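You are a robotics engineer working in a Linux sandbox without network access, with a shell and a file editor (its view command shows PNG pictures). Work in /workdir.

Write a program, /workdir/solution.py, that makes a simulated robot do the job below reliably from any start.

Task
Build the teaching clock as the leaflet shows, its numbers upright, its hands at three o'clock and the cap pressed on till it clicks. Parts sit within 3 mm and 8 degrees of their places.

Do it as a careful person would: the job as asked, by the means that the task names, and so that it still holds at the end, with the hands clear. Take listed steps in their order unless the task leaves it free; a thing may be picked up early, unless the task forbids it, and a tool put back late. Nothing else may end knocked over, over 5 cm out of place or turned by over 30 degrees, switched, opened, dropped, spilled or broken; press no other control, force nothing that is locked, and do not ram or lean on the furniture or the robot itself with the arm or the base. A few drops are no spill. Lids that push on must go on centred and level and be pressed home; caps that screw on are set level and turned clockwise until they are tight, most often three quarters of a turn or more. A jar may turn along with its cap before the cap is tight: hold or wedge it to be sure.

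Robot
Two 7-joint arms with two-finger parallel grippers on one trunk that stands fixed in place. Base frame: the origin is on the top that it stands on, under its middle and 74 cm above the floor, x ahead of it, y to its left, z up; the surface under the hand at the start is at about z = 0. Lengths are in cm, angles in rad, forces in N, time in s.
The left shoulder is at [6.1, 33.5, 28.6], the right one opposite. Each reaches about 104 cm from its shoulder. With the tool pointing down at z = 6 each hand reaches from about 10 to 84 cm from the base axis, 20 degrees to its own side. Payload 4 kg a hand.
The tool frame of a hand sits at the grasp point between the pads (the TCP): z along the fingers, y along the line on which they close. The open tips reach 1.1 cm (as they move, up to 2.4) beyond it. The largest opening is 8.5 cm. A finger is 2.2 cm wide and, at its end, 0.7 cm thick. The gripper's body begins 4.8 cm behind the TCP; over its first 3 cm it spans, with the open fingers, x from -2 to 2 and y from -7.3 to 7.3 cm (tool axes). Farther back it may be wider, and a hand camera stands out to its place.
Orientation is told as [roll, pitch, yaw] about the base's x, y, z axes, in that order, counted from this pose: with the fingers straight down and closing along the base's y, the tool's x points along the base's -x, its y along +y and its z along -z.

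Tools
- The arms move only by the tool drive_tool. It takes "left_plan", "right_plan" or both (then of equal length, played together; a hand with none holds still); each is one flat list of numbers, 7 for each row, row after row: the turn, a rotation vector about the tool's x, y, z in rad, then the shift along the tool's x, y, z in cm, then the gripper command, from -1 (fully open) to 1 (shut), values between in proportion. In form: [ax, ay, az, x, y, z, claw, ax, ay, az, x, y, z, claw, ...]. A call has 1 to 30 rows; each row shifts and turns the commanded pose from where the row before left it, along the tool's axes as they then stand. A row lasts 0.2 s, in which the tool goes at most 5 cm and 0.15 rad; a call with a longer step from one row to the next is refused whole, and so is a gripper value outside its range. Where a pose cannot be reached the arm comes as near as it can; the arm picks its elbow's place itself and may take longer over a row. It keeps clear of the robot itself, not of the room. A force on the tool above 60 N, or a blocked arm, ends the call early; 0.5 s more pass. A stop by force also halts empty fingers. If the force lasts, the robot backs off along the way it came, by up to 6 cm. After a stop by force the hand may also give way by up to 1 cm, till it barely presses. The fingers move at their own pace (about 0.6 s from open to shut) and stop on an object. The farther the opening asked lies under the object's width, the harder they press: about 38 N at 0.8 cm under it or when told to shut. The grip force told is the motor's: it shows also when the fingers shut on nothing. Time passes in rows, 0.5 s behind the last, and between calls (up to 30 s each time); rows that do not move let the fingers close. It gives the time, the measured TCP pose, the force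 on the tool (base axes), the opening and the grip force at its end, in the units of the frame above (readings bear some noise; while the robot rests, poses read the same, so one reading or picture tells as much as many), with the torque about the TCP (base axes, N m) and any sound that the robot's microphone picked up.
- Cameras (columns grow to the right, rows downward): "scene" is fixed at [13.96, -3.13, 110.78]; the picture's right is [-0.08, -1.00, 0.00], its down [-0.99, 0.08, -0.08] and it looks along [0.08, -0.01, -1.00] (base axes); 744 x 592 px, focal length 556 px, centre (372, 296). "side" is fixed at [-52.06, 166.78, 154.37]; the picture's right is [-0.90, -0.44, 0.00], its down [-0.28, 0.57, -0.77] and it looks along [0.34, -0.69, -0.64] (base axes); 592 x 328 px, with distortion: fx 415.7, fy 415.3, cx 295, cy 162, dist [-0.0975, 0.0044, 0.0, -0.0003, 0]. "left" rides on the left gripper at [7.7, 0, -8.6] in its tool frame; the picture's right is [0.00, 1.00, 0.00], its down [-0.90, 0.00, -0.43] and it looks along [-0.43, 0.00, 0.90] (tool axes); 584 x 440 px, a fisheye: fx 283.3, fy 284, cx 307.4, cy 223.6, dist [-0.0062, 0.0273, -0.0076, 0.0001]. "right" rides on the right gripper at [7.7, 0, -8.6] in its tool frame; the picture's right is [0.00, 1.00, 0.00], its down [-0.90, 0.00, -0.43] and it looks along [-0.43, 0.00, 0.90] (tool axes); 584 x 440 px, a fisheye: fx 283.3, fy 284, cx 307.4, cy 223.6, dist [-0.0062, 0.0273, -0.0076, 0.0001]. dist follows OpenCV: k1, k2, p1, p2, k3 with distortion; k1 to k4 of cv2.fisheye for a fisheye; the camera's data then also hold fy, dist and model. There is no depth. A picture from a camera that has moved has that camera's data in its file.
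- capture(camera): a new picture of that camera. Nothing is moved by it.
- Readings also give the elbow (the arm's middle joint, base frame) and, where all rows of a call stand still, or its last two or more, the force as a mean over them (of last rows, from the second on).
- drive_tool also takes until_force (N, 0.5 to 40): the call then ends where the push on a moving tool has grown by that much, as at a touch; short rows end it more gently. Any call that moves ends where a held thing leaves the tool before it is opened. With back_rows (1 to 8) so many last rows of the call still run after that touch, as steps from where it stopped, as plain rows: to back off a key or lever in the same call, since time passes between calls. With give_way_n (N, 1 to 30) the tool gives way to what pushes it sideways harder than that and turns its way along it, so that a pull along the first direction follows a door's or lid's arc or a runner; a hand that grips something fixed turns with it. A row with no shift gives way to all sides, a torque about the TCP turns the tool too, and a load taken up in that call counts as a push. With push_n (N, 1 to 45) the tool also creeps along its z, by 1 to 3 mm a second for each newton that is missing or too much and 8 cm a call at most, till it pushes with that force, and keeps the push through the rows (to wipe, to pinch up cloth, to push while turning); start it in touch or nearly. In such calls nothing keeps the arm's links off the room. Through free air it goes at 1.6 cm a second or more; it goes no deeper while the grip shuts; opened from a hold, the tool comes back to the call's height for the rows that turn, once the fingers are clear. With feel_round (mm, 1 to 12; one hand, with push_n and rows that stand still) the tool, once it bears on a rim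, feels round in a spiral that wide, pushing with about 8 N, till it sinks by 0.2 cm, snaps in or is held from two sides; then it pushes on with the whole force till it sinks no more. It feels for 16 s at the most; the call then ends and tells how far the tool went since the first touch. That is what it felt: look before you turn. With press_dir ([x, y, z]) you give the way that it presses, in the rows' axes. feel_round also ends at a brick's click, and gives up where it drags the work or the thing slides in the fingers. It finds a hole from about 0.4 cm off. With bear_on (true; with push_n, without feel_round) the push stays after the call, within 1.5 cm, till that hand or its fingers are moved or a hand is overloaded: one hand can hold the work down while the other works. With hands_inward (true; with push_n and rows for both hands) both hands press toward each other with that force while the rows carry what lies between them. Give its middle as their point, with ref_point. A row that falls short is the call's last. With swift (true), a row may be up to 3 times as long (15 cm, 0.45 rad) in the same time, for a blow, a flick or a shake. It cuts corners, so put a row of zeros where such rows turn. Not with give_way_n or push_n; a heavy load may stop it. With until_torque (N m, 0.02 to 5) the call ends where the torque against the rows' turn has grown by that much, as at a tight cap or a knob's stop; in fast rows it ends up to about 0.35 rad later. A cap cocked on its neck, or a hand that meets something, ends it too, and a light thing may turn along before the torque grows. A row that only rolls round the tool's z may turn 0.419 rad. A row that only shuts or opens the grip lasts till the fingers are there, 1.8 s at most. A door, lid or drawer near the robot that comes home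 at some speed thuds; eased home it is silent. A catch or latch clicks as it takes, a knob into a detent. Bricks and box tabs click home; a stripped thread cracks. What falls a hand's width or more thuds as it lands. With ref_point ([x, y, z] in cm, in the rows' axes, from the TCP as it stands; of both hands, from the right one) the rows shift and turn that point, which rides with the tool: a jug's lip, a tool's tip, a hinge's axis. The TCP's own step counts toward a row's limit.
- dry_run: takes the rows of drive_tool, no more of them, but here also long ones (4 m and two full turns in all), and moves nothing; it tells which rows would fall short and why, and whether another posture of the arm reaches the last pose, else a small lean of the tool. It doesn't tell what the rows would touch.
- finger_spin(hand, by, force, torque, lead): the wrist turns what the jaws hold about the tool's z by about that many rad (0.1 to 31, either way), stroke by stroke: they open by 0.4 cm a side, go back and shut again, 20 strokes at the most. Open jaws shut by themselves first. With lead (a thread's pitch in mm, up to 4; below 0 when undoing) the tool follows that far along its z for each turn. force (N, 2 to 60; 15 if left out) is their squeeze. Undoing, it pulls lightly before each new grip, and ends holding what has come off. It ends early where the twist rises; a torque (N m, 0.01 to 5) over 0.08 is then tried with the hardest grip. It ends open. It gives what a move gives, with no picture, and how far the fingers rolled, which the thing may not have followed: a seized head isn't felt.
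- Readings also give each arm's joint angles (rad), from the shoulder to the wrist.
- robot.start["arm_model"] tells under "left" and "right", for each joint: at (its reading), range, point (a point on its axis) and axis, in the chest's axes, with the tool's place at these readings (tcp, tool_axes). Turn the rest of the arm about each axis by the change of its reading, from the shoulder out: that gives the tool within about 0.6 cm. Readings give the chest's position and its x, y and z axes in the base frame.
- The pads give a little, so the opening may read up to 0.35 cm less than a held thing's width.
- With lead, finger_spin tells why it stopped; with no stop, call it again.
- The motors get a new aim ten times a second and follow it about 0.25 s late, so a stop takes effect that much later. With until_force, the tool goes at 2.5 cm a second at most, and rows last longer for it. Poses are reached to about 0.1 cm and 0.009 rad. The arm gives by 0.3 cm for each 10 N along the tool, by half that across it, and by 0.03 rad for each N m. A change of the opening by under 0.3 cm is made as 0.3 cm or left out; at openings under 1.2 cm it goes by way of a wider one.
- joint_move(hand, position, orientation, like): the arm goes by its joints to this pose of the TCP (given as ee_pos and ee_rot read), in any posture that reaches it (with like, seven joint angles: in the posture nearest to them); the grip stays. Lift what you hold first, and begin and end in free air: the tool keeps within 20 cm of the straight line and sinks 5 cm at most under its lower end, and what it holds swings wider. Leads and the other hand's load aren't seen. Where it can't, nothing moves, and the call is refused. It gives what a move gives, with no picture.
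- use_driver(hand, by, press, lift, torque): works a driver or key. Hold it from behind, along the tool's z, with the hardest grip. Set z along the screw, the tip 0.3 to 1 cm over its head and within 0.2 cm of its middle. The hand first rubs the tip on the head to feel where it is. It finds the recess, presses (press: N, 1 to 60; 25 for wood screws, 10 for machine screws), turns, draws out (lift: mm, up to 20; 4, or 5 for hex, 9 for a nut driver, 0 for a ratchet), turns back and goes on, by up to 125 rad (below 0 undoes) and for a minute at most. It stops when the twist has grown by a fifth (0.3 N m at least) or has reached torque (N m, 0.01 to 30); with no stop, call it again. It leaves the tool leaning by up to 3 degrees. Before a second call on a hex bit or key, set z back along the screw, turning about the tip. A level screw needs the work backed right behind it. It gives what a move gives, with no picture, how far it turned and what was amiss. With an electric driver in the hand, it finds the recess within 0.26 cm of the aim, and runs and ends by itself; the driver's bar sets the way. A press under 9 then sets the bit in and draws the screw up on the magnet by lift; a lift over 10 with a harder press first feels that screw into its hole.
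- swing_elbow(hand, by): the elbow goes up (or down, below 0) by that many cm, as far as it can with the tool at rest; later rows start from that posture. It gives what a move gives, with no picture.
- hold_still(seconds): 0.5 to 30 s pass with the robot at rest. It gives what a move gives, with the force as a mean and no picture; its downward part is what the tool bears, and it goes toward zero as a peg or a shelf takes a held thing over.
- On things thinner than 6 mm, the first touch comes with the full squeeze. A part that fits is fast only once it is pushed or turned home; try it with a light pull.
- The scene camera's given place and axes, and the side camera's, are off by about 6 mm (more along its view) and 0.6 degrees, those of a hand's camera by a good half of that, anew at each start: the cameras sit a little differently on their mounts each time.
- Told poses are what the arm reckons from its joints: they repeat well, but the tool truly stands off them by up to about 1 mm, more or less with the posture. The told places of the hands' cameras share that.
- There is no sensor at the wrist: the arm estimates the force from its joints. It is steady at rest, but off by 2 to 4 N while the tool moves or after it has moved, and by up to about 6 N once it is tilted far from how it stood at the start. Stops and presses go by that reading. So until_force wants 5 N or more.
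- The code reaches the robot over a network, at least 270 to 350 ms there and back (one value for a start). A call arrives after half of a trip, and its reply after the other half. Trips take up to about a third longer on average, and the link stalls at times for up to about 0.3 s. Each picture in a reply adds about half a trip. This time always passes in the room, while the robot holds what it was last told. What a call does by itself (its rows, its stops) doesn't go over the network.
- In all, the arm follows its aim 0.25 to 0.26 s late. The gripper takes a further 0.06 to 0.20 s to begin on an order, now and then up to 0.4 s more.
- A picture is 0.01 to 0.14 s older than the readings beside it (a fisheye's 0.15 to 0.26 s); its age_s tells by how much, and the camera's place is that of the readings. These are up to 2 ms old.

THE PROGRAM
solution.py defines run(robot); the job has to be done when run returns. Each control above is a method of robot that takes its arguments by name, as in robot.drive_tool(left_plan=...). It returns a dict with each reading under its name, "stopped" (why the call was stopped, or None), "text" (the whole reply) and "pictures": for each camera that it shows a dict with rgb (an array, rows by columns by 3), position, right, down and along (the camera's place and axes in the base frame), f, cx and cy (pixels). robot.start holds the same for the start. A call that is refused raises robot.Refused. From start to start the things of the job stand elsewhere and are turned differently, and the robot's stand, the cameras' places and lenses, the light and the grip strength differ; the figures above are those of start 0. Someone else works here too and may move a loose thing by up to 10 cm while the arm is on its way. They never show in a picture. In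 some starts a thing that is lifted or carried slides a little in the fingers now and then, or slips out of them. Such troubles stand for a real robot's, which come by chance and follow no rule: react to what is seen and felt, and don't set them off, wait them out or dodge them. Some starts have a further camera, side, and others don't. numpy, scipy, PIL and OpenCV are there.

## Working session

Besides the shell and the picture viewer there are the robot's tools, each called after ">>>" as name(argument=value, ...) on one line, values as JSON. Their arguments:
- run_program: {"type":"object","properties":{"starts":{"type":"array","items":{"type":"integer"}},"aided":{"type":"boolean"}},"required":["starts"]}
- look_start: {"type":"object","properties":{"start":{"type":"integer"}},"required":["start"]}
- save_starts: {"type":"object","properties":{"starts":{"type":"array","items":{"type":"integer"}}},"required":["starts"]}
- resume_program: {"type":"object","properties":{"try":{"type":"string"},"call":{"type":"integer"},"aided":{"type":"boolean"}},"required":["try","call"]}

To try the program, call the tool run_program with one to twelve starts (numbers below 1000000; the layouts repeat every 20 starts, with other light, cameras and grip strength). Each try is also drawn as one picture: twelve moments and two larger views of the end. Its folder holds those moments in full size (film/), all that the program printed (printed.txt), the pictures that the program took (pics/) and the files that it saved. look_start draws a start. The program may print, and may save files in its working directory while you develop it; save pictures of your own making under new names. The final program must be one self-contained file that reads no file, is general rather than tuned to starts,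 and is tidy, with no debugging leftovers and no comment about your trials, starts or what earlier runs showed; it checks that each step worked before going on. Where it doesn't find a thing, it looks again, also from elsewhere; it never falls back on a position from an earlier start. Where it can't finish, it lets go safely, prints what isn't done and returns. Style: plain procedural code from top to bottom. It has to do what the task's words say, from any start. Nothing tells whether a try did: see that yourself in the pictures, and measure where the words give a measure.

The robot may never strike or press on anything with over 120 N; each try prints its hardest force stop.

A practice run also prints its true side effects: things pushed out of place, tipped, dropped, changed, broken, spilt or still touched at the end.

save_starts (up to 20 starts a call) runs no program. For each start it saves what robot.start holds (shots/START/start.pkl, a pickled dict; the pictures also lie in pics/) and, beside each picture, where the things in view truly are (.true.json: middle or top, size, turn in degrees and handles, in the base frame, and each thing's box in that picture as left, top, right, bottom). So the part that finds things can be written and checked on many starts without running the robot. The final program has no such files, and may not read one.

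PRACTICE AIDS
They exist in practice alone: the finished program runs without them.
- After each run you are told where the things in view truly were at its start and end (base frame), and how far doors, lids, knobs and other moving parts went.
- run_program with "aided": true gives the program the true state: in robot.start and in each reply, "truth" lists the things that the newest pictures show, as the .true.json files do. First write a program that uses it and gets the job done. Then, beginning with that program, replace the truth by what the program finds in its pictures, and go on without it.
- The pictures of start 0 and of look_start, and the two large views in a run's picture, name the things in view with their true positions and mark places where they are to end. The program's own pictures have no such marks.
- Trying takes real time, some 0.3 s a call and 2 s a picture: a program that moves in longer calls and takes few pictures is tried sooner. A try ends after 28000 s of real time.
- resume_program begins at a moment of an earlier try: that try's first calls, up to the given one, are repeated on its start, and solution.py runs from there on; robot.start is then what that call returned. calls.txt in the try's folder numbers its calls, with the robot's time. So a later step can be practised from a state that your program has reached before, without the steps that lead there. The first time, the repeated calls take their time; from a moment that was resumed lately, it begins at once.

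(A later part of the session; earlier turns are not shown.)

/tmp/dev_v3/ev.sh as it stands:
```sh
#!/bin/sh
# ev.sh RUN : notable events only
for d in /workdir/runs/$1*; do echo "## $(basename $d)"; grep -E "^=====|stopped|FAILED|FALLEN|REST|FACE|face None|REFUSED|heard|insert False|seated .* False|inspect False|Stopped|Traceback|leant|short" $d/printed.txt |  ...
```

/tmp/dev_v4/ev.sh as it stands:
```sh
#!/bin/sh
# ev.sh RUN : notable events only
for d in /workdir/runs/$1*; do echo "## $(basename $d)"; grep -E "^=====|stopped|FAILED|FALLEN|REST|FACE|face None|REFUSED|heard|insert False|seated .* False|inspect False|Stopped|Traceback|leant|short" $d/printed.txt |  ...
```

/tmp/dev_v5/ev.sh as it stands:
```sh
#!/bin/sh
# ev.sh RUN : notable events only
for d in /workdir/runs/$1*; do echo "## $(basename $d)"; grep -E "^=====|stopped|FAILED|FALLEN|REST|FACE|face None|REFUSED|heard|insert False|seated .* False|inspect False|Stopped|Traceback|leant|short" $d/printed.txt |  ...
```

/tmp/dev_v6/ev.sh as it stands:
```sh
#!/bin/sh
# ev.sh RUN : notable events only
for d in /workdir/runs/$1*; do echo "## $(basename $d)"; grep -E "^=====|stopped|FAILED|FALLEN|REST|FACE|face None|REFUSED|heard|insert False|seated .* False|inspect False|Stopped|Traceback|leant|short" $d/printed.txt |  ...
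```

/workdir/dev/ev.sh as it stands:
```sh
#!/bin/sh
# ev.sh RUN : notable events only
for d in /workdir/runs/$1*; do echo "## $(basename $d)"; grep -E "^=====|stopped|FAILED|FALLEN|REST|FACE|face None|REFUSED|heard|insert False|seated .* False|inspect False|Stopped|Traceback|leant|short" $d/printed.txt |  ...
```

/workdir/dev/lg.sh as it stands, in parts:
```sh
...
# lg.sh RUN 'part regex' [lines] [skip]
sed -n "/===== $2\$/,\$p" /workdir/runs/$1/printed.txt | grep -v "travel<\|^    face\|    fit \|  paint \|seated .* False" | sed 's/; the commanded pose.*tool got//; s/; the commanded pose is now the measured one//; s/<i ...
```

>>> run_program(starts=[32,33,34,35,36,37,38,39,50,51])

```text
start 32: the program ran to its end; ended at 667 s after 315 calls; force stops 0; side effects: none; picture: runs/017_start32/film.png
truly, at the start (base frame, cm): teaching clock face middle [26.8, 7.0, 2.9], turned -90.0 degrees; oblong number block middle [28.2, 42.2, 1.6], turned -70.0 degrees; oval number block middle [28.2, 35.3, 1.6], turned -125.0 degrees; round number block middle [28.1, 28.4, 1.6], turned -40.0 degrees; pentagon number block middle [21.5, 42.1, 1.6], turned -105.0 degrees; half-round number block middle [21.4, 35.4, 1.6], turned -60.0 degrees; diamond number block middle [21.2, 28.4, 1.6], turned -15.0 degrees; hexagon number block middle [29.2, -17.8, 1.6], turned -117.0 degrees; triangle number block middle [29.5, -24.6, 1.6], turned -77.0 degrees; octagon number block middle [28.8, -31.6, 1.6], turned -152.0 degrees; square number block middle [22.3, -17.6, 1.6], turned -57.0 degrees; trapezium number block middle [22.1, -24.5, 1.6], turned -112.0 degrees; slanted number block middle [21.9, -31.4, 1.6], turned -82.0 degrees; hour hand middle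 [35.1, 38.4, 0.9], turned 180.0 degrees; spacer ring middle [35.0, 28.5, 0.8], turned -90.0 degrees; minute hand middle [35.8, -27.3, 0.9], turned -2.0 degrees
truly, at the end (base frame, cm): teaching clock face middle [19.8, 8.1, 2.9], turned -90.0 degrees; oblong number block middle [10.6, 13.5, 2.2], turned -91.0 degrees; oval number block middle [25.1, -1.0, 2.2], turned -90.0 degrees; round number block middle [30.4, 8.1, 2.2], turned -90.0 degrees; pentagon number block middle [10.8, 2.8, 2.2], turned -90.0 degrees; half-round number block middle [20.0, 18.8, 2.2], turned -90.0 degrees; diamond number block middle [14.4, -1.0, 2.2], turned -90.0 degrees; hexagon number block middle [29.0, 13.4, 2.2], turned -90.0 degrees; triangle number block middle [20.3, -2.5, 2.2], turned -90.0 degrees; octagon number block middle [14.5, 17.3, 2.2], turned -90.0 degrees; square number block middle [29.0, 2.9, 2.2], turned -90.0 degrees; trapezium number block middle [9.1, 8.2, 2.2], turned -91.0 degrees; slanted number block middle [25.2, 17.3, 2.2], turned -90.0 degrees; hour hand middle [19.7, 6.8, 2.5], turned 180.0 degrees; spacer ring middle [19.7, 8.1, 3.4], turned -83.0 degrees; minute hand middle [22.4, 8.2, 4.2], turned -90.0 degrees
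ose [-0.07  0.02 -0.    0.04 -0.   -0.88] [1. 1.]
  seated block 6 -0.9
    fit seated_pose [ 0.03  0.07 -0.    0.01 -0.01 -1.35] [0.97 1.  ]
  seated block 7 -1.3
    fit seated_pose [ 0.06  0.03 -0.    0.01 -0.03 -0.35] [0.97 1.  ]
  seated block 8 -0.4
    fit seated_pose [-0.05 -0.   -0.    0.   -0.03 -0.08] [0.98 1.  ]
  seated block 9 -0.1
    fit seated_pose [ 0.02  0.02 -0.   -0.01 -0.02  0.93] [0.99 1.  ]
  seated block 10 0.9
    fit seated_pose [-0.02 -0.01  0.    0.01 -0.   -0.91] [1.   0.93]
  seated block 11 -0.9
    fit seated_pose [-0.03  0.    0.    0.   -0.02  0.59] [0.99 0.98]
  seated block 12 0.6
    fit seated_pose [-0.   -0.03 -0.    0.    0.01  0.16] [0.91 0.5 ]
  seated hour hand 0.2
    fit seated_pose [-0.01  0.04 -0.01 -0.    0.05  0.38] [0.9 0.5]
  seated minute hand 0.4
  inspect True
The clock is built.
  #315 t667 joint l swing<travel<park [30.01 50.   20.02] F [-0.4 -1.8  0. ] gap 8.48 0.0 [-1.44  0.65 -1.24  1.87  0.48  1.36  2.45]  
cpu 32.678904392

start 33: the program ran to its end; ended at 651 s after 305 calls; force stops 0; side effects: none; picture: runs/017_start33/film.png
truly, at the start (base frame, cm): teaching clock face middle [26.8, 7.0, 2.9], turned -90.0 degrees; oblong number block middle [29.4, 42.5, 1.6], turned -73.0 degrees; oval number block middle [29.1, 35.6, 1.6], turned -128.0 degrees; round number block middle [28.8, 28.7, 1.6], turned -43.0 degrees; pentagon number block middle [22.7, 42.8, 1.6], turned -108.0 degrees; half-round number block middle [22.3, 36.0, 1.6], turned -63.0 degrees; diamond number block middle [21.9, 29.0, 1.6], turned -18.0 degrees; hexagon number block middle [28.1, -14.3, 1.6], turned -112.0 degrees; triangle number block middle [29.0, -21.0, 1.6], turned -72.0 degrees;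 octagon number block middle [28.7, -28.1, 1.6], turned -147.0 degrees; square number block middle [21.2, -14.6, 1.6], turned -52.0 degrees; trapezium number block middle [21.5, -21.5, 1.6], turned -107.0 degrees; slanted number block middle [21.8, -28.4, 1.6], turned -77.0 degrees; hour hand middle [36.1, 38.4, 0.9], turned 177.0 degrees; spacer ring middle [35.7, 28.5, 0.8], turned -93.0 degrees; minute hand middle [35.4, -23.2, 0.9], turned 3.0 degrees
truly, at the end (base frame, cm): teaching clock face middle [26.8, 7.0, 2.9], turned -90.0 degrees; oblong number block middle [17.6, 12.4, 2.2], turned -90.0 degrees; oval number block middle [32.1, -2.2, 2.2], turned -90.0 degrees; round number block middle [37.4, 7.0, 2.2], turned -90.0 degrees; pentagon number block middle [17.7, 1.7, 2.2], turned -90.0 degrees; half-round number block middle [27.0, 17.6, 2.2], turned -90.0 degrees; diamond number block middle [21.6, -2.2, 2.2], turned -90.0 degrees; hexagon number block middle [36.0, 12.3, 2.2], turned -90.0 degrees; triangle number block middle [27.4, -3.6, 2.2], turned -90.0 degrees; octagon number block middle [21.6, 16.2, 2.2], turned -90.0 degrees; square number block middle [36.0, 1.7, 2.2], turned -90.0 degrees; trapezium number block middle [16.2, 7.0, 2.2], turned -91.0 degrees; slanted number block middle [32.1, 16.2, 2.2], turned -90.0 degrees; hour hand middle [26.9, 5.6, 2.5], turned -178.0 degrees; spacer ring middle [26.8, 7.0, 3.4], turned -93.0 degrees; minute hand middle [29.4, 7.0, 4.2], turned -90.0 degrees
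_pose [-0.01  0.03 -0.    0.04 -0.   -1.38] [1. 1.]
  seated block 6 -1.4
    fit seated_pose [-0.04  0.03 -0.    0.03 -0.02  0.07] [0.94 1.  ]
  seated block 7 0.1
    fit seated_pose [-0.02  0.07 -0.    0.03 -0.03  0.28] [0.95 1.  ]
  seated block 8 0.3
    fit seated_pose [ 0.02  0.04 -0.    0.   -0.03 -1.09] [0.84 1.  ]
  seated block 9 -1.1
    fit seated_pose [ 0.04 -0.09 -0.   -0.01 -0.02 -0.26] [0.98 0.99]
  seated block 10 -0.3
    fit seated_pose [ 0.03 -0.02  0.   -0.   -0.01 -0.33] [0.97 0.98]
  seated block 11 -0.3
    fit seated_pose [-0.02 -0.02  0.   -0.01 -0.01 -0.07] [0.94 0.98]
  seated block 12 -0.1
    fit seated_pose [ 0.03  0.01 -0.   -0.    0.01  1.86] [0.97 0.5 ]
  seated hour hand 1.9
    fit seated_pose [-0.02  0.03 -0.01  0.    0.06 -0.2 ] [0.9 0.5]
  seated minute hand -0.2
  inspect True
The clock is built.
  #305 t651 joint l swing<travel<park [29.99 49.98 20.02] F [0.  1.4 0.1] gap 8.52 0.1 [-1.44  0.65 -1.24  1.87  0.48  1.36  2.45]  
cpu 32.719005421

start 34: the program ran to its end; ended at 678 s after 311 calls; force stops 0; side effects: none; picture: runs/017_start34/film.png
truly, at the start (base frame, cm): teaching clock face middle [26.9, 7.3, 2.9], turned -90.0 degrees; oblong number block middle [28.0, 42.1, 1.6], turned -71.0 degrees; oval number block middle [28.0, 35.2, 1.6], turned -126.0 degrees; round number block middle [27.9, 28.3, 1.6], turned -41.0 degrees; pentagon number block middle [21.3, 42.2, 1.6], turned -106.0 degrees; half-round number block middle [21.2, 35.4, 1.6], turned -61.0 degrees; diamond number block middle [21.0, 28.4, 1.6], turned -16.0 degrees; hexagon number block middle [28.5, -17.2, 1.6], turned -115.0 degrees; triangle number block middle [29.2, -24.0, 1.6], turned -75.0 degrees;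 octagon number block middle [28.7, -31.0, 1.6], turned -150.0 degrees; square number block middle [21.6, -17.3, 1.6], turned -55.0 degrees; trapezium number block middle [21.7, -24.2, 1.6], turned -110.0 degrees; slanted number block middle [21.8, -31.1, 1.6], turned -80.0 degrees; hour hand middle [34.9, 38.3, 0.9], turned 179.0 degrees; spacer ring middle [34.8, 28.3, 0.8], turned -91.0 degrees; minute hand middle [35.5, -26.4, 0.9], turned 0.0 degrees
truly, at the end (base frame, cm): teaching clock face middle [26.9, 6.7, 2.9], turned -87.0 degrees; oblong number block middle [17.5, 11.7, 2.2], turned -87.0 degrees; oval number block middle [32.7, -2.2, 2.2], turned -87.0 degrees; round number block middle [37.6, 7.2, 2.2], turned -88.0 degrees; pentagon number block middle [18.2, 1.1, 2.2], turned -88.0 degrees; half-round number block middle [26.7, 17.3, 2.2], turned -89.0 degrees; diamond number block middle [22.0, -2.7, 2.2], turned -89.0 degrees; hexagon number block middle [35.9, 12.4, 2.2], turned -87.0 degrees; triangle number block middle [27.9, -3.9, 2.2], turned -87.0 degrees; octagon number block middle [21.2, 15.7, 2.2], turned -87.0 degrees; square number block middle [36.3, 1.9, 2.2], turned -87.0 degrees; trapezium number block middle [16.3, 6.3, 2.2], turned -88.0 degrees; slanted number block middle [31.8, 16.2, 2.2], turned -87.0 degrees; hour hand middle [27.0, 5.4, 2.5], turned -177.0 degrees; spacer ring middle [27.0, 6.8, 3.4], turned -92.0 degrees; minute hand middle [29.5, 6.9, 4.3], turned -87.0 degrees
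se [-0.04  0.04 -0.    0.04 -0.   -1.19] [1. 1.]
  seated block 6 -1.2
    fit seated_pose [-0.03  0.02 -0.    0.03 -0.01  1.09] [0.96 1.  ]
  seated block 7 1.1
    fit seated_pose [ 0.01  0.03 -0.01  0.03 -0.04  1.59] [0.89 0.98]
  seated block 8 1.6
    fit seated_pose [ 0.04  0.04 -0.   -0.   -0.04 -2.48] [0.87 1.  ]
  seated block 9 -2.5
    fit seated_pose [-0.01 -0.02 -0.   -0.01 -0.03  0.4 ] [0.97 0.99]
  seated block 10 0.4
    fit seated_pose [-0.    0.03  0.    0.01  0.   -0.43] [0.99 0.98]
  seated block 11 -0.4
    fit seated_pose [-0.    0.    0.   -0.01 -0.01 -0.28] [0.95 1.  ]
  seated block 12 -0.3
    fit seated_pose [-0.02  0.03 -0.    0.    0.01  0.23] [0.95 0.5 ]
  seated hour hand 0.2
    fit seated_pose [-0.02  0.03 -0.01  0.    0.06  0.27] [0.88 0.5 ]
  seated minute hand 0.3
  inspect True
The clock is built.
  #311 t678 joint l swing<travel<park [29.96 49.97 19.96] F [-0.6 -0.6 -1.1] gap 8.52 0.2 [-1.44  0.65 -1.24  1.87  0.47  1.36  2.46]  
cpu 33.303166752

start 35: the program ran to its end; ended at 631 s after 305 calls; force stops 0; side effects: none; picture: runs/017_start35/film.png
truly, at the start (base frame, cm): teaching clock face middle [31.8, 2.0, 2.9], turned -90.0 degrees; oblong number block middle [34.1, 36.9, 1.6], turned -72.0 degrees; oval number block middle [33.9, 30.0, 1.6], turned -127.0 degrees; round number block middle [33.7, 23.1, 1.6], turned -42.0 degrees; pentagon number block middle [27.4, 37.0, 1.6], turned -107.0 degrees; half-round number block middle [15.3, 26.0, 1.2], turned -153.0 degrees; diamond number block middle [26.8, 23.3, 1.6], turned -17.0 degrees; hexagon number block middle [33.4, -21.1, 1.6], turned -113.0 degrees; triangle number block middle [34.2, -27.9, 1.6], turned -73.0 degrees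; octagon number block middle [33.9, -34.9, 1.6], turned -148.0 degrees; square number block middle [26.5, -21.4, 1.6], turned -53.0 degrees; trapezium number block middle [26.8, -28.3, 1.6], turned -108.0 degrees; slanted number block middle [27.0, -35.2, 1.6], turned -78.0 degrees; hour hand middle [40.9, 32.9, 0.9], turned 178.0 degrees; spacer ring middle [40.6, 23.0, 0.8], turned -92.0 degrees; minute hand middle [40.7, -30.1, 0.9], turned 2.0 degrees
truly, at the end (base frame, cm): teaching clock face middle [31.8, 1.9, 2.9], turned -90.0 degrees; oblong number block middle [22.7, 7.2, 2.2], turned -89.0 degrees; oval number block middle [37.2, -7.3, 2.2], turned -89.0 degrees; round number block middle [42.5, 1.9, 2.2], turned -90.0 degrees; pentagon number block middle [22.8, -3.4, 2.2], turned -90.0 degrees; half-round number block middle [32.0, 12.5, 2.2], turned -91.0 degrees; diamond number block middle [26.5, -7.2, 2.2], turned -91.0 degrees; hexagon number block middle [40.9, 7.2, 2.2], turned -90.0 degrees; triangle number block middle [32.3, -8.8, 2.2], turned -90.0 degrees; octagon number block middle [26.5, 11.0, 2.2], turned -90.0 degrees; square number block middle [40.9, -3.4, 2.2], turned -90.0 degrees; trapezium number block middle [21.2, 1.9, 2.2], turned -91.0 degrees; slanted number block middle [37.1, 11.1, 2.2], turned -90.0 degrees; hour hand middle [31.8, 0.5, 2.5], turned -180.0 degrees; spacer ring middle [31.8, 1.9, 3.4], turned -91.0 degrees; minute hand middle [34.5, 2.0, 4.2], turned -89.0 degrees
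pose [-0.03  0.02 -0.    0.03 -0.   -1.44] [1. 1.]
  seated block 6 -1.4
    fit seated_pose [-0.02  0.07 -0.01  0.03 -0.02  0.44] [0.95 1.  ]
  seated block 7 0.4
    fit seated_pose [ 0.05 -0.01 -0.    0.02 -0.03 -0.  ] [0.88 1.  ]
  seated block 8 -0.0
    fit seated_pose [-0.    0.02 -0.   -0.   -0.04 -1.43] [0.91 1.  ]
  seated block 9 -1.4
    fit seated_pose [ 0.01 -0.01 -0.   -0.01 -0.02  0.27] [0.97 1.  ]
  seated block 10 0.3
    fit seated_pose [ 0.03 -0.05 -0.    0.01 -0.01  0.06] [1.   0.99]
  seated block 11 0.1
    fit seated_pose [-0.03  0.01  0.   -0.   -0.01 -0.65] [0.99 0.97]
  seated block 12 -0.6
    fit seated_pose [ 0.    0.   -0.    0.    0.01  0.03] [0.97 0.5 ]
  seated hour hand 0.0
    fit seated_pose [ 0.01  0.05 -0.01 -0.    0.06  0.5 ] [0.9 0.5]
  seated minute hand 0.5
  inspect True
The clock is built.
  #305 t631 joint l swing<travel<park [30.   49.99 20.01] F [ 0.3 -1.5 -1.2] gap 8.48 0.0 [-1.44  0.66 -1.25  1.87  0.48  1.37  2.45]  
cpu 35.871853654

start 36: the program ran to its end; ended at 661 s after 316 calls; force stops 0; side effects: none; picture: runs/017_start36/film.png
truly, at the start (base frame, cm): teaching clock face middle [36.8, 7.0, 2.9], turned -90.0 degrees; oblong number block middle [37.9, 43.4, 1.6], turned -70.0 degrees; oval number block middle [37.9, 36.5, 1.6], turned -125.0 degrees; round number block middle [37.9, 29.6, 1.6], turned -40.0 degrees; pentagon number block middle [31.2, 43.4, 1.6], turned -105.0 degrees; half-round number block middle [31.1, 36.6, 1.6], turned -60.0 degrees; diamond number block middle [31.0, 29.6, 1.6], turned -15.0 degrees; hexagon number block middle [38.4, -19.2, 1.6], turned -110.0 degrees; triangle number block middle [39.5, -25.9, 1.6], turned -70.0 degrees;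 octagon number block middle [39.5, -32.9, 1.6], turned -145.0 degrees; square number block middle [31.5, -19.7, 1.6], turned -50.0 degrees; trapezium number block middle [32.0, -26.6, 1.6], turned -105.0 degrees; slanted number block middle [32.6, -33.5, 1.6], turned -75.0 degrees; hour hand middle [44.8, 39.7, 0.9], turned -180.0 degrees; spacer ring middle [44.8, 29.7, 0.8], turned -90.0 degrees; minute hand middle [46.0, -27.8, 0.9], turned 5.0 degrees
truly, at the end (base frame, cm): teaching clock face middle [36.7, 6.9, 2.9], turned -90.0 degrees; oblong number block middle [27.5, 12.3, 2.2], turned -90.0 degrees; oval number block middle [42.0, -2.2, 2.2], turned -90.0 degrees; round number block middle [47.3, 7.0, 2.2], turned -90.0 degrees; pentagon number block middle [27.7, 1.7, 2.2], turned -90.0 degrees; half-round number block middle [36.9, 17.6, 2.2], turned -89.0 degrees; diamond number block middle [31.5, -2.2, 2.2], turned -90.0 degrees; hexagon number block middle [45.9, 12.3, 2.2], turned -90.0 degrees; triangle number block middle [37.4, -3.7, 2.2], turned -90.0 degrees; octagon number block middle [31.5, 16.1, 2.2], turned -91.0 degrees; square number block middle [45.9, 1.6, 2.2], turned -90.0 degrees; trapezium number block middle [26.1, 6.9, 2.2], turned -91.0 degrees; slanted number block middle [42.1, 16.1, 2.2], turned -90.0 degrees; hour hand middle [36.8, 5.6, 2.5], turned 180.0 degrees; spacer ring middle [36.7, 6.9, 3.4], turned -89.0 degrees; minute hand middle [39.3, 7.0, 4.2], turned -89.0 degrees
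se [-0.04  0.05 -0.    0.04  0.   -0.92] [0.93 1.  ]
  seated block 6 -0.9
    fit seated_pose [-0.05  0.02 -0.    0.03 -0.01 -0.15] [0.97 1.  ]
  seated block 7 -0.2
    fit seated_pose [ 0.01  0.06 -0.    0.01 -0.03 -1.1 ] [0.96 1.  ]
  seated block 8 -1.1
    fit seated_pose [-0.04  0.01 -0.   -0.   -0.02  2.12] [1. 1.]
  seated block 9 2.1
    fit seated_pose [-0.04  0.02 -0.   -0.01 -0.02  0.33] [0.99 0.99]
  seated block 10 0.3
    fit seated_pose [-0.06 -0.02  0.    0.01  0.    0.22] [0.95 0.99]
  seated block 11 0.2
    fit seated_pose [-0.06 -0.1   0.   -0.01 -0.01  0.43] [0.99 0.98]
  seated block 12 0.4
    fit seated_pose [-0.01  0.05 -0.    0.    0.01 -0.19] [0.96 0.5 ]
  seated hour hand -0.2
    fit seated_pose [-0.02  0.03 -0.01  0.    0.05  0.51] [0.91 0.5 ]
  seated minute hand 0.5
  inspect True
The clock is built.
  #316 t660 joint l swing<travel<park [30.03 50.04 19.99] F [-0.8  1.1  1.2] gap 8.47 0.0 [-1.44  0.65 -1.24  1.87  0.48  1.36  2.45]  
cpu 33.652359775

start 37: the program ran to its end; ended at 667 s after 312 calls; force stops 0; side effects: none; picture: runs/017_start37/film.png
truly, at the start (base frame, cm): teaching clock face middle [31.8, 12.0, 2.9], turned -90.0 degrees; oblong number block middle [33.8, 49.0, 1.6], turned -69.0 degrees; oval number block middle [33.9, 42.1, 1.6], turned -124.0 degrees; round number block middle [34.1, 35.2, 1.6], turned -39.0 degrees; pentagon number block middle [27.1, 48.8, 1.6], turned -104.0 degrees; half-round number block middle [27.2, 42.1, 1.6], turned -59.0 degrees; diamond number block middle [27.2, 35.1, 1.6], turned -14.0 degrees; hexagon number block middle [34.3, -13.1, 1.6], turned -119.0 degrees; triangle number block middle [34.4, -19.9, 1.6], turned -79.0 degrees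; octagon number block middle [33.4, -26.9, 1.6], turned -154.0 degrees; square number block middle [27.4, -12.7, 1.6], turned -59.0 degrees; trapezium number block middle [27.0, -19.5, 1.6], turned -114.0 degrees; slanted number block middle [26.5, -26.4, 1.6], turned -84.0 degrees; hour hand middle [40.8, 45.4, 0.9], turned -179.0 degrees; spacer ring middle [41.0, 35.5, 0.8], turned -89.0 degrees; minute hand middle [40.6, -22.8, 0.9], turned -4.0 degrees
truly, at the end (base frame, cm): teaching clock face middle [31.8, 12.0, 2.9], turned -90.0 degrees; oblong number block middle [22.7, 17.3, 2.2], turned -90.0 degrees; oval number block middle [37.2, 2.8, 2.2], turned -90.0 degrees; round number block middle [42.4, 12.0, 2.2], turned -90.0 degrees; pentagon number block middle [22.8, 6.7, 2.2], turned -89.0 degrees; half-round number block middle [31.9, 22.6, 2.2], turned -89.0 degrees; diamond number block middle [26.5, 2.8, 2.2], turned -90.0 degrees; hexagon number block middle [40.9, 17.3, 2.2], turned -90.0 degrees; triangle number block middle [32.4, 1.4, 2.2], turned -89.0 degrees; octagon number block middle [26.5, 21.2, 2.2], turned -90.0 degrees; square number block middle [40.9, 6.8, 2.2], turned -90.0 degrees; trapezium number block middle [21.2, 12.0, 2.2], turned -91.0 degrees; slanted number block middle [37.1, 21.2, 2.2], turned -90.0 degrees; hour hand middle [31.8, 10.7, 2.5], turned 180.0 degrees; spacer ring middle [31.8, 12.0, 3.4], turned -86.0 degrees; minute hand middle [34.4, 12.0, 4.2], turned -90.0 degrees
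 [-0.03  0.02 -0.    0.04 -0.   -0.56] [0.99 1.  ]
  seated block 6 -0.6
    fit seated_pose [ 0.05  0.06 -0.    0.03 -0.01  0.49] [0.89 1.  ]
  seated block 7 0.5
    fit seated_pose [ 0.01  0.03 -0.    0.01 -0.02 -0.33] [0.98 1.  ]
  seated block 8 -0.3
    fit seated_pose [ 0.   -0.04  0.   -0.   -0.03  0.28] [0.94 1.  ]
  seated block 9 0.3
    fit seated_pose [-0.   -0.03 -0.   -0.   -0.02  0.77] [0.98 0.99]
  seated block 10 0.8
    fit seated_pose [ 0.01 -0.09  0.   -0.   -0.01  0.42] [0.94 0.98]
  seated block 11 0.4
    fit seated_pose [ 0.02  0.    0.   -0.   -0.    0.01] [1.   0.98]
  seated block 12 0.0
    fit seated_pose [-0.03 -0.   -0.   -0.    0.01 -0.13] [0.93 0.5 ]
  seated hour hand -0.1
    fit seated_pose [-0.    0.02 -0.01  0.    0.04  0.08] [0.95 0.5 ]
  seated minute hand 0.1
  inspect True
The clock is built.
  #312 t667 joint l swing<travel<park [30.01 50.02 19.99] F [-0.3  2.2 -0.7] gap 8.51 0.0 [-1.44  0.66 -1.25  1.87  0.48  1.37  2.45]  
cpu 31.89278808

start 38: the program ran to its end; ended at 682 s after 313 calls; force stops 0; side effects: none; picture: runs/017_start38/film.png
truly, at the start (base frame, cm): teaching clock face middle [26.8, 7.0, 2.9], turned -90.0 degrees; oblong number block middle [28.5, 42.5, 1.6], turned -66.0 degrees; oval number block middle [28.9, 35.6, 1.6], turned -121.0 degrees; round number block middle [29.4, 28.7, 1.6], turned -36.0 degrees; pentagon number block middle [21.8, 42.0, 1.6], turned -101.0 degrees; half-round number block middle [22.2, 35.3, 1.6], turned -56.0 degrees; diamond number block middle [22.5, 28.3, 1.6], turned -11.0 degrees; hexagon number block middle [28.7, -19.8, 1.6], turned -118.0 degrees; triangle number block middle [28.9, -26.6, 1.6], turned -78.0 degrees;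 octagon number block middle [28.1, -33.6, 1.6], turned -153.0 degrees; square number block middle [21.8, -19.5, 1.6], turned -58.0 degrees; trapezium number block middle [21.5, -26.4, 1.6], turned -113.0 degrees; slanted number block middle [21.2, -33.3, 1.6], turned -83.0 degrees; hour hand middle [35.6, 39.2, 0.9], turned -176.0 degrees; spacer ring middle [36.3, 29.3, 0.8], turned -86.0 degrees; minute hand middle [35.2, -29.4, 0.9], turned -3.0 degrees
truly, at the end (base frame, cm): teaching clock face middle [26.7, 7.5, 2.9], turned -91.0 degrees; oblong number block middle [17.7, 13.1, 2.2], turned -91.0 degrees; oval number block middle [31.9, -1.8, 2.2], turned -91.0 degrees; round number block middle [37.3, 7.3, 2.2], turned -91.0 degrees; pentagon number block middle [17.7, 2.5, 2.2], turned -91.0 degrees; half-round number block middle [27.1, 18.2, 2.2], turned -91.0 degrees; diamond number block middle [21.2, -1.5, 2.2], turned -90.0 degrees; hexagon number block middle [36.0, 12.6, 2.2], turned -92.0 degrees; triangle number block middle [27.1, -3.1, 2.2], turned -91.0 degrees; octagon number block middle [21.6, 16.8, 2.2], turned -91.0 degrees; square number block middle [35.8, 2.1, 2.2], turned -92.0 degrees; trapezium number block middle [16.1, 7.7, 2.2], turned -91.0 degrees; slanted number block middle [32.2, 16.6, 2.2], turned -91.0 degrees; hour hand middle [26.7, 6.2, 2.5], turned 179.0 degrees; spacer ring middle [26.8, 7.6, 3.4], turned -86.0 degrees; minute hand middle [29.4, 7.5, 4.2], turned -91.0 degrees
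e [ 0.02 -0.   -0.    0.02 -0.01 -0.04] [1.   0.99]
  seated block 6 -0.0
    fit seated_pose [ 0.    0.03 -0.    0.03 -0.01  0.26] [0.97 1.  ]
  seated block 7 0.3
    fit seated_pose [ 0.05 -0.02 -0.    0.02 -0.03 -0.31] [0.83 1.  ]
  seated block 8 -0.3
    fit seated_pose [-0.03 -0.02  0.    0.   -0.02 -0.64] [1. 1.]
  seated block 9 -0.6
    fit seated_pose [-0.03 -0.11 -0.    0.   -0.02  0.54] [0.98 0.98]
  seated block 10 0.5
    fit seated_pose [ 0.02 -0.05 -0.    0.   -0.01 -0.26] [1.   0.96]
  seated block 11 -0.3
    fit seated_pose [ 0.03 -0.1   0.   -0.   -0.01  0.86] [0.94 0.97]
  seated block 12 0.9
    fit seated_pose [ 0.02 -0.03 -0.    0.    0.    0.08] [0.91 0.5 ]
  seated hour hand 0.1
    fit seated_pose [ 0.   -0.01 -0.01  0.    0.05 -0.02] [0.96 0.5 ]
  seated minute hand -0.0
  inspect True
The clock is built.
  #313 t682 joint l swing<travel<park [30.   50.02 20.01] F [ 3.2  1.  -0.4] gap 8.53 0.0 [-1.44  0.66 -1.24  1.86  0.48  1.37  2.45]  
cpu 33.291565749

start 39: the program ran to its end; ended at 622 s after 304 calls; force stops 0; side effects: none; picture: runs/017_start39/film.png
truly, at the start (base frame, cm): teaching clock face middle [26.8, 7.0, 2.9], turned -90.0 degrees; oblong number block middle [27.9, 43.4, 1.6], turned -70.0 degrees; oval number block middle [27.9, 36.5, 1.6], turned -125.0 degrees; round number block middle [27.9, 29.6, 1.6], turned -40.0 degrees; pentagon number block middle [21.2, 43.4, 1.6], turned -105.0 degrees; half-round number block middle [21.1, 36.6, 1.6], turned -60.0 degrees; diamond number block middle [21.0, 29.6, 1.6], turned -15.0 degrees; hexagon number block middle [27.8, -14.8, 1.6], turned -112.0 degrees; triangle number block middle [28.7, -21.5, 1.6], turned -72.0 degrees;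 octagon number block middle [28.4, -28.6, 1.6], turned -147.0 degrees; square number block middle [20.9, -15.1, 1.6], turned -52.0 degrees; trapezium number block middle [21.2, -22.0, 1.6], turned -107.0 degrees; slanted number block middle [21.6, -28.9, 1.6], turned -77.0 degrees; hour hand middle [34.8, 39.7, 0.9], turned -180.0 degrees; spacer ring middle [34.8, 29.7, 0.8], turned -90.0 degrees; minute hand middle [35.1, -23.7, 0.9], turned 3.0 degrees
truly, at the end (base frame, cm): teaching clock face middle [26.8, 7.0, 2.9], turned -90.0 degrees; oblong number block middle [17.7, 12.3, 2.2], turned -90.0 degrees; oval number block middle [32.1, -2.2, 2.2], turned -90.0 degrees; round number block middle [37.5, 7.0, 2.2], turned -90.0 degrees; pentagon number block middle [17.8, 1.7, 2.2], turned -90.0 degrees; half-round number block middle [27.0, 17.6, 2.2], turned -89.0 degrees; diamond number block middle [21.6, -2.3, 2.2], turned -90.0 degrees; hexagon number block middle [36.0, 12.2, 2.2], turned -90.0 degrees; triangle number block middle [27.4, -3.6, 2.2], turned -90.0 degrees; octagon number block middle [21.5, 16.1, 2.2], turned -90.0 degrees; square number block middle [36.1, 1.7, 2.2], turned -91.0 degrees; trapezium number block middle [16.2, 6.9, 2.2], turned -91.0 degrees; slanted number block middle [32.1, 16.2, 2.2], turned -90.0 degrees; hour hand middle [26.9, 5.6, 2.5], turned 180.0 degrees; spacer ring middle [26.9, 7.0, 3.4], turned -89.0 degrees; minute hand middle [29.5, 7.0, 4.2], turned -89.0 degrees
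e [-0.03  0.02 -0.    0.04 -0.   -0.98] [1. 1.]
  seated block 6 -1.0
    fit seated_pose [-0.02  0.06 -0.    0.03 -0.02 -0.57] [0.93 1.  ]
  seated block 7 -0.6
    fit seated_pose [ 0.09  0.03 -0.01  0.03 -0.04  1.69] [0.84 1.  ]
  seated block 8 1.7
    fit seated_pose [-0.03  0.01 -0.   -0.   -0.04 -0.97] [0.79 1.  ]
  seated block 9 -1.0
    fit seated_pose [-0.02 -0.11 -0.   -0.   -0.02  0.45] [0.96 1.  ]
  seated block 10 0.4
    fit seated_pose [ 0.01 -0.03  0.    0.02 -0.   -0.27] [1.   0.97]
  seated block 11 -0.3
    fit seated_pose [-0.06 -0.02  0.   -0.01 -0.01  0.05] [0.98 0.96]
  seated block 12 0.1
    fit seated_pose [ 0.03  0.04 -0.   -0.    0.01 -0.03] [0.94 0.5 ]
  seated hour hand -0.0
    fit seated_pose [-0.01  0.03 -0.01 -0.    0.06  0.67] [0.92 0.5 ]
  seated minute hand 0.7
  inspect True
The clock is built.
  #304 t622 joint l swing<travel<park [29.99 50.   20.06] F [ 1.1  0.8 -1.2] gap 8.53 0.0 [-1.44  0.65 -1.24  1.86  0.48  1.37  2.45]  
cpu 33.910479055

start 50: the program ran to its end; ended at 632 s after 308 calls; force stops 0; side effects: none; picture: runs/017_start50/film.png
truly, at the start (base frame, cm): teaching clock face middle [26.8, 17.0, 2.9], turned -90.0 degrees; oblong number block middle [28.8, 53.7, 1.6], turned -66.0 degrees; oval number block middle [29.2, 46.8, 1.6], turned -121.0 degrees; round number block middle [29.7, 39.9, 1.6], turned -36.0 degrees; pentagon number block middle [22.1, 53.2, 1.6], turned -101.0 degrees; half-round number block middle [22.5, 46.4, 1.6], turned -56.0 degrees; diamond number block middle [22.8, 39.5, 1.6], turned -11.0 degrees; hexagon number block middle [27.9, -5.6, 1.6], turned -115.0 degrees; triangle number block middle [28.5, -12.3, 1.6], turned -75.0 degrees;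 octagon number block middle [27.9, -19.4, 1.6], turned -150.0 degrees; square number block middle [21.0, -5.6, 1.6], turned -55.0 degrees; trapezium number block middle [21.0, -12.5, 1.6], turned -110.0 degrees; slanted number block middle [21.0, -19.4, 1.6], turned -80.0 degrees; hour hand middle [35.9, 50.4, 0.9], turned -176.0 degrees; spacer ring middle [36.5, 40.4, 0.8], turned -86.0 degrees; minute hand middle [34.8, -14.8, 0.9], turned 0.0 degrees
truly, at the end (base frame, cm): teaching clock face middle [26.8, 17.0, 2.9], turned -90.0 degrees; oblong number block middle [17.6, 22.3, 2.2], turned -90.0 degrees; oval number block middle [32.1, 7.8, 2.2], turned -91.0 degrees; round number block middle [37.4, 17.0, 2.2], turned -90.0 degrees; pentagon number block middle [17.8, 11.6, 2.2], turned -89.0 degrees; half-round number block middle [27.0, 27.7, 2.2], turned -90.0 degrees; diamond number block middle [21.5, 7.8, 2.2], turned -89.0 degrees; hexagon number block middle [35.9, 22.3, 2.2], turned -90.0 degrees; triangle number block middle [27.4, 6.3, 2.2], turned -90.0 degrees; octagon number block middle [21.5, 26.2, 2.2], turned -90.0 degrees; square number block middle [36.0, 11.7, 2.2], turned -90.0 degrees; trapezium number block middle [16.2, 17.0, 2.2], turned -92.0 degrees; slanted number block middle [32.0, 26.2, 2.2], turned -90.0 degrees; hour hand middle [26.8, 15.7, 2.5], turned -180.0 degrees; spacer ring middle [26.8, 17.0, 3.4], turned -83.0 degrees; minute hand middle [29.4, 17.1, 4.2], turned -89.0 degrees
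 0.    0.06 -0.    0.03  0.01 -2.96] [0.95 1.  ]
  seated block 6 -3.0
    fit seated_pose [-0.01  0.07 -0.    0.01 -0.01  0.82] [0.98 1.  ]
  seated block 7 0.8
    fit seated_pose [ 0.01  0.04 -0.01  0.03 -0.04  0.99] [0.93 1.  ]
  seated block 8 1.0
    fit seated_pose [-0.03  0.    0.   -0.   -0.03 -0.64] [0.98 1.  ]
  seated block 9 -0.6
    fit seated_pose [ 0.03 -0.09 -0.   -0.01 -0.03  0.91] [0.99 0.99]
  seated block 10 0.9
    fit seated_pose [-0.01 -0.07 -0.   -0.01 -0.02 -0.52] [0.99 0.97]
  seated block 11 -0.5
    fit seated_pose [-0.   -0.02  0.    0.   -0.01 -0.07] [0.99 0.98]
  seated block 12 -0.1
    fit seated_pose [ 0.01  0.03 -0.    0.    0.01  0.48] [0.95 0.5 ]
  seated hour hand 0.5
    fit seated_pose [ 0.    0.03 -0.01  0.    0.05  1.05] [0.91 0.5 ]
  seated minute hand 1.0
  inspect True
The clock is built.
  #308 t632 joint l swing<travel<park [29.99 50.01 19.96] F [-0.9 -0.7  1.3] gap 8.47 0.0 [-1.44  0.65 -1.24  1.87  0.47  1.36  2.46]  
cpu 33.084723822

start 51: the program ran to its end; ended at 650 s after 311 calls; force stops 0; side effects: none; picture: runs/017_start51/film.png
truly, at the start (base frame, cm): teaching clock face middle [22.0, 6.8, 2.9], turned -90.0 degrees; oblong number block middle [23.4, 43.7, 1.6], turned -68.0 degrees; oval number block middle [23.7, 36.8, 1.6], turned -123.0 degrees; round number block middle [23.9, 30.0, 1.6], turned -38.0 degrees; pentagon number block middle [16.7, 43.5, 1.6], turned -103.0 degrees; half-round number block middle [16.9, 36.7, 1.6], turned -58.0 degrees; diamond number block middle [17.0, 29.7, 1.6], turned -13.0 degrees; hexagon number block middle [23.8, -16.0, 1.6], turned -113.0 degrees; triangle number block middle [24.5, -22.7, 1.6], turned -73.0 degrees;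 octagon number block middle [24.2, -29.7, 1.6], turned -148.0 degrees; square number block middle [16.9, -16.2, 1.6], turned -53.0 degrees; trapezium number block middle [17.1, -23.1, 1.6], turned -108.0 degrees; slanted number block middle [17.3, -30.0, 1.6], turned -78.0 degrees; hour hand middle [30.5, 40.2, 0.9], turned -178.0 degrees; spacer ring middle [30.8, 30.3, 0.8], turned -88.0 degrees; minute hand middle [31.0, -25.0, 0.9], turned 2.0 degrees
truly, at the end (base frame, cm): teaching clock face middle [21.3, 7.6, 2.9], turned -93.0 degrees; oblong number block middle [12.5, 13.3, 2.2], turned -93.0 degrees; oval number block middle [26.3, -1.8, 2.2], turned -90.0 degrees; round number block middle [32.0, 7.1, 2.2], turned -93.0 degrees; pentagon number block middle [12.1, 2.6, 2.2], turned -93.0 degrees; half-round number block middle [22.0, 18.2, 2.2], turned -93.0 degrees; diamond number block middle [15.6, -1.4, 2.2], turned -93.0 degrees; hexagon number block middle [30.8, 12.4, 2.2], turned -93.0 degrees; triangle number block middle [21.5, -3.1, 2.2], turned -93.0 degrees; octagon number block middle [16.5, 17.0, 2.2], turned -93.0 degrees; square number block middle [30.2, 1.9, 2.2], turned -93.0 degrees; trapezium number block middle [10.8, 8.1, 2.2], turned -92.0 degrees; slanted number block middle [27.1, 16.5, 2.2], turned -92.0 degrees; hour hand middle [21.3, 6.3, 2.5], turned 176.0 degrees; spacer ring middle [21.4, 7.5, 3.4], turned -88.0 degrees; minute hand middle [24.0, 7.5, 4.2], turned -93.0 degrees
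d_pose [-0.07  0.05 -0.    0.03 -0.    0.64] [1. 1.]
  seated block 6 0.6
    fit seated_pose [ 0.01  0.1  -0.    0.01 -0.   -1.01] [0.96 1.  ]
  seated block 7 -1.0
    fit seated_pose [-0.01  0.08 -0.    0.03 -0.03  0.44] [1. 1.]
  seated block 8 0.4
    fit seated_pose [ 0.01 -0.   -0.   -0.   -0.04 -0.62] [0.99 1.  ]
  seated block 9 -0.6
    fit seated_pose [ 0.02 -0.01 -0.   -0.   -0.02  1.34] [0.98 0.98]
  seated block 10 1.3
    fit seated_pose [ 0.01  0.01  0.    0.01 -0.   -0.81] [0.97 0.92]
  seated block 11 -0.8
    fit seated_pose [ 0.01 -0.02  0.   -0.01 -0.01  0.9 ] [0.95 0.95]
  seated block 12 0.9
    fit seated_pose [-0.01  0.02 -0.    0.    0.01 -1.1 ] [0.92 0.5 ]
  seated hour hand -1.1
    fit seated_pose [ 0.    0.02 -0.01 -0.    0.05 -0.03] [0.95 0.5 ]
  seated minute hand -0.0
  inspect True
The clock is built.
  #311 t650 joint l swing<travel<park [30.   50.   20.01] F [-1.2 -1.4  1.3] gap 8.5 0.1 [-1.44  0.66 -1.25  1.86  0.48  1.37  2.45]  
cpu 33.423317829
```

```bash
cd /workdir; cp -r dev /tmp/dev_v7; grep -c "snap" runs/017*/printed.txt; for s in 34 38 51; do dev/ev.sh 017_start$s 130; done
```

```text
runs/017_start32/printed.txt:1
runs/017_start33/printed.txt:1
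runs/017_start34/printed.txt:1
runs/017_start35/printed.txt:1
runs/017_start36/printed.txt:1
runs/017_start37/printed.txt:1
runs/017_start38/printed.txt:1
runs/017_start39/printed.txt:1
runs/017_start50/printed.txt:1
runs/017_start51/printed.txt:1
## 017_start34
FACE [ 26.54 7.28 0. 0. 0. -89.92]
===== block 2
 #73 t154 drive l lower_in<insert [32.19 -1.34 5.43] F [-0.9 0.6 -0.4] gap 2.57 24.3 FORCE 
 #74 t155 drive l lower_in<insert [32.2 -1.32 5.43] F [0.2 0.6 0.1] gap 2.57 24.0 FORCE 
 #75 t158 drive l feel_in<lower_in<insert [32.21 -1.28 4.58] F [-2.1 0.6 0. ] gap 2.57 23.8 SANK {'went': [0.06, 0.02, -0.77]}
===== block 4
 #105 t218 drive l lower_in<insert [22.21 -2.45 5.43] F [-0.5 -0.6 -1.2] gap 2.64 24.0 FORCE 
 #106 t220 drive l lower_in<insert [22.17 -2.44 5.45] F [-0.9 -0.1 -0.5] gap 2.64 23.7 FORCE 
FACE [ 26.93 6.88 0. 0. 0. -87.23]
===== block 12
 #234 t491 drive l lower_in<insert [38.06 7.42 5.37] F [-0.4 0. -0.5] gap 3.43 24.1 FORCE 
===== cap
 #302 t656 drive r feel_in<lower_in<insert [27.04 6.72 7.24] F [-1. -1.2 1.8] gap 2.57 23.8 SANK {'went': [-0.12, -0.27, -0.61], '
## 017_start38
FACE [ 27.12 6.96 0. -0. -0. -90.04]
===== block 4
 #105 t232 drive l lower_in<insert [22.03 -2.68 5.48] F [1.2 2.5 2.7] gap 2.65 26.9 FORCE 
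 #106 t234 drive l lower_in<insert [22.03 -2.67 5.44] F [0.7 1.6 0.3] gap 2.65 26.5 FORCE 
FACE [ 26.71 7.5 0. -0. -0. -91.2 ]
===== block 12
 #235 t500 drive l lower_in<insert [37.68 6.85 5.33] F [2.3 1.7 1.5] gap 3.43 27.1 FORCE 
===== cap
 #302 t655 drive r lower_in<insert [27.02 7.76 8.36] F [-0.4 0.4 0.7] gap 2.59 27.2 FORCE 
 #304 t660 drive r feel_in<lower_in<insert [27. 7.71 7.28] F [-0.5 0.5 1.7] gap 2.59 27.2 SANK {'went': [0.02, -0.03, -0.6], 'hear
## 017_start51
FACE [ 22.09 6.76 0. 0. 0. -89.98]
===== block 2
 #75 t150 drive l lower_in<insert [27.72 -2.46 5.27] F [-0.9 1.8 1.5] gap 4.02 43.4 FORCE 
 #76 t152 drive l lower_in<insert [27.71 -2.45 5.26] F [-0.5 1.4 2.2] gap 4.02 43.7 FORCE 
FACE [ 21.46 7.2 0. -0. -0. -92.99]
===== hour hand
 #249 t491 drive l lower_in<insert [21.4 6.19 7.54] F [ 1.6 -1.5 0.5] gap 3.59 44.0 FORCE 
 #250 t493 drive l lower_in<insert [21.4 6.2 7.52] F [ 1. -1.4 -0.2] gap 3.59 44.0 FORCE 
 #251 t499 drive l feel_in<lower_in<insert [21.5 6.04 5.11] F [ 2. -2.1 7.1] gap 3.35 33.0 SANK {'went': [0.1, -0.15, -2.38]}
===== cap
 #300 t626 drive r feel_in<lower_in<insert [21.55 7.75 7.76] F [ 0.5 -2.4 0.8] gap 2.57 44.2 SANK {'went': [-0.19, 0.41, -0.14], '
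FACE [ 21.32 7.56 0. -0. -0. -92.66]
```

```bash
cd /workdir; for x in "34 block 4" "38 block 4" "51 block 2"; do set -- $x; echo "## $x"; sed -n "/===== $2 $3\$/,/FACE/p" runs/017_start$1/printed.txt | grep -v "travel<" | sed 's/; the commanded pose.*tool got//; s/; the commanded pose is now the measured one//; s/<install//g; s/<put_in//; s/the force on the tool changed by as much as was asked/FORCE/; s/stopped in row [0-9]* ([a-z]* hand)://; s/ t[0-9]* drive//; s/  */ /g' | cut -c1-150 | head -26; done
```

```text
## 34 block 4
===== block 4
 plan block 4 [ 21.02 28.38 0.4 0. 0. -16.02] 25 [('l', 2, 0.45, 0, -1.1, 1.4), ('r', 2, 0.3, 0, -0.64, 1.4)]
 #98 PIC23 left look<pick
 saw block 4 [ 20.95 28.43 0.4 0. 0. -15.82] {}
 #100 l pick [21.62 28.9 4.04] F [-1.9 0. -1.1] gap 4.08 0.0 
 #101 l set_gap<pick [21.61 28.9 4.06] F [-1.8 0.2 -0.9] gap 2.64 24.1 
 pick ok
 #102 l transport<build [22.16 -2.57 7.14] F [-1. 0.3 -1. ] gap 2.64 24.2 
 #103 PIC24 left look<insert
 fit sight_hold [-0.04 0.02 -0.01 -0.09 0.11 0.15] [0.67 0.98]
 held [-0.04 0.02 -0.01 -0.09 0.11 0.15]
 face [-0.19 -0.12 0.03 -0.07 0.01 0.31] 276
 face [ 0. -0. 0. -0. -0. 0.] 276
 #104 l insert [22.13 -2.43 6.03] F [-1.3 0.3 1. ] gap 2.64 23.7 
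 #105 l lower_in<insert [22.21 -2.45 5.43] F [-0.5 -0.6 -1.2] gap 2.64 24.0 FORCE 
 #106 l lower_in<insert [22.17 -2.44 5.45] F [-0.9 -0.1 -0.5] gap 2.64 23.7 FORCE 
 #107 l feel_in<lower_in<insert [22.66 -2.99 4.62] F [ 1.5 -0.9 4.9] gap 2.64 23.8 {'the left tool went since the first touch': [0.49, -0.57, -0.04]}
 insert True
 #108 l set_gap<let_go [22.66 -2.99 4.6 ] F [-0.4 -0.7 -0.4] gap 3.43 0.0 
 #109 l let_go<build [22.54 -2.88 7.43] F [-1.2 1.1 -1.4] gap 3.43 0.1 
 #112 PIC25 scene scene_view<build
 #115 PIC26 left look<look_down<look_at<find_face
FACE [ 26.93 6.88 0. 0. 0. -87.23]
## 38 block 4
===== block 4
 plan block 4 [ 22.47 28.36 0.4 0. 0. -11.62] 26 [('l', 2, 0.45, 0, -1.08, 1.4), ('l', 2, 0.6, 0, -0.49, 1.4)]
 #98 PIC24 left look<pick
 saw block 4 [ 22.44 28.27 0.4 0. 0. -10.94] {}
 #100 l pick [22.97 28.75 4.02] F [1.2 0.4 0.7] gap 4.08 0.1 
 #101 l set_gap<pick [22.98 28.76 4.05] F [1.5 0.6 1. ] gap 2.65 26.8 
 pick ok
 #102 l transport<build [21.96 -2.67 7.18] F [1.7 2.1 0.5] gap 2.65 26.6 
 #103 PIC25 left look<insert
 fit sight_hold [-0.04 0.08 -0. -0.09 0.1 -0.59] [0.95 1. ]
 held [-0.04 0.08 -0. -0.09 0.1 -0.59]
 face [-0.02 -0. -0.04 -0. -0.12 0.22] 282
 #104 l insert [22.03 -2.71 5.96] F [2.1 1. 1.4] gap 2.65 26.9 
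 #105 l lower_in<insert [22.03 -2.68 5.48] F [1.2 2.5 2.7] gap 2.65 26.9 FORCE 
 #106 l lower_in<insert [22.03 -2.67 5.44] F [0.7 1.6 0.3] gap 2.65 26.5 FORCE 
 #107 l feel_in<lower_in<insert [21.76 -1.89 4.63] F [-4.4 -1.5 9.3] gap 2.65 26.9 {'the left tool went since the first touch': [-0.27, 0.79, -0.02]}
 insert True
 #108 l set_gap<let_go [21.75 -1.89 4.64] F [0.2 0.6 0.4] gap 3.43 0.0 
 #109 l let_go<build [22.09 -1.69 7.22] F [ 0.9 1.1 -2.4] gap 3.43 0.0 
 #112 PIC26 scene scene_view<build
 #115 PIC27 left look<look_down<look_at<find_face
FACE [ 26.71 7.5 0. -0. -0. -91.2 ]
## 51 block 2
===== block 2
 plan block 2 [ 23.65 36.84 0.4 -0. -0. -122.98] 11 [('l', 3, 0.3, 0, -0.43, 1.4), ('l', 3, 0.45, 0, 0.03, 1.22)]
 #68 PIC17 left look<pick
 saw block 2 [ 23.64 36.87 0.4 -0. -0. -122.84] {}
 #70 l pick [24.07 36.58 3.83] F [ 0.5 -0.3 0.9] gap 5.3 0.0 
 #71 l set_gap<pick [24.06 36.59 3.86] F [ 0.2 -1.4 1.2] gap 4.02 44.4 
 pick ok
 #72 l transport<build [27.68 -2.38 7.63] F [0.9 1.2 1.1] gap 4.02 43.9 
 #73 PIC18 left look<insert
 fit sight_hold [ 0. 0.09 -0.02 0.09 -0.02 0.21] [0.91 1. ]
 held [ 0. 0.09 -0.02 0.09 -0.02 0.21]
 face [ 0.08 0.09 0. -0.08 0.1 -0.15] 292
 #74 l insert [27.7 -2.49 5.77] F [0.5 0.4 0.7] gap 4.02 43.8 
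 #75 l lower_in<insert [27.72 -2.46 5.27] F [-0.9 1.8 1.5] gap 4.02 43.4 FORCE 
 #76 l lower_in<insert [27.71 -2.45 5.26] F [-0.5 1.4 2.2] gap 4.02 43.7 FORCE 
 #77 l feel_in<lower_in<insert [26.76 -2.17 4.46] F [-0.9 -7.1 8.3] gap 4.02 43.6 {'the left tool went since the first touch': [-0.97, 0.28, 0.02]}
 insert True
 #78 l set_gap<let_go [26.77 -2.17 4.46] F [2.1 1.1 0.6] gap 4.84 0.0 
 #79 l let_go<build [26.92 -1.7 7.14] F [-0.6 0. 0.5] gap 4.84 0.0 
 #82 PIC19 scene scene_view<build
 #85 PIC20 left look<look_down<look_at<find_face
FACE [ 21.46 7.2 0. -0. -0. -92.99]
```

```bash
cd /workdir; sed -n 105,109p runs/017_start34/calls.txt | cut -c1-420; cat > solution.py <<'E'
import numpy as np
from scipy.spatial.transform import Rotation
def run(robot):
    r = robot.start
    R = Rotation.from_euler("xyz", r["left_ee_rot"]).as_matrix() @ np.diag([-1, 1, -1])
    print(r["left_ee_pos"], r["left_wrist_force"], r["time_s"])
    for k in range(3):
        r = robot.drive_tool(left_plan=[0, 0, 0, 0, 0, 0, 1] * 8, push_n=10, press_dir=(-R[2]).tolist())
        print(r["left_ee_pos"], r["left_wrist_force"], r["left_finger_gap"], r["time_s"], r["stopped"])
E
```

```text
105 217.9 s drive_tool
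106 219.8 s drive_tool
107 230.5 s drive_tool
108 232.2 s drive_tool
109 233.6 s drive_tool
```

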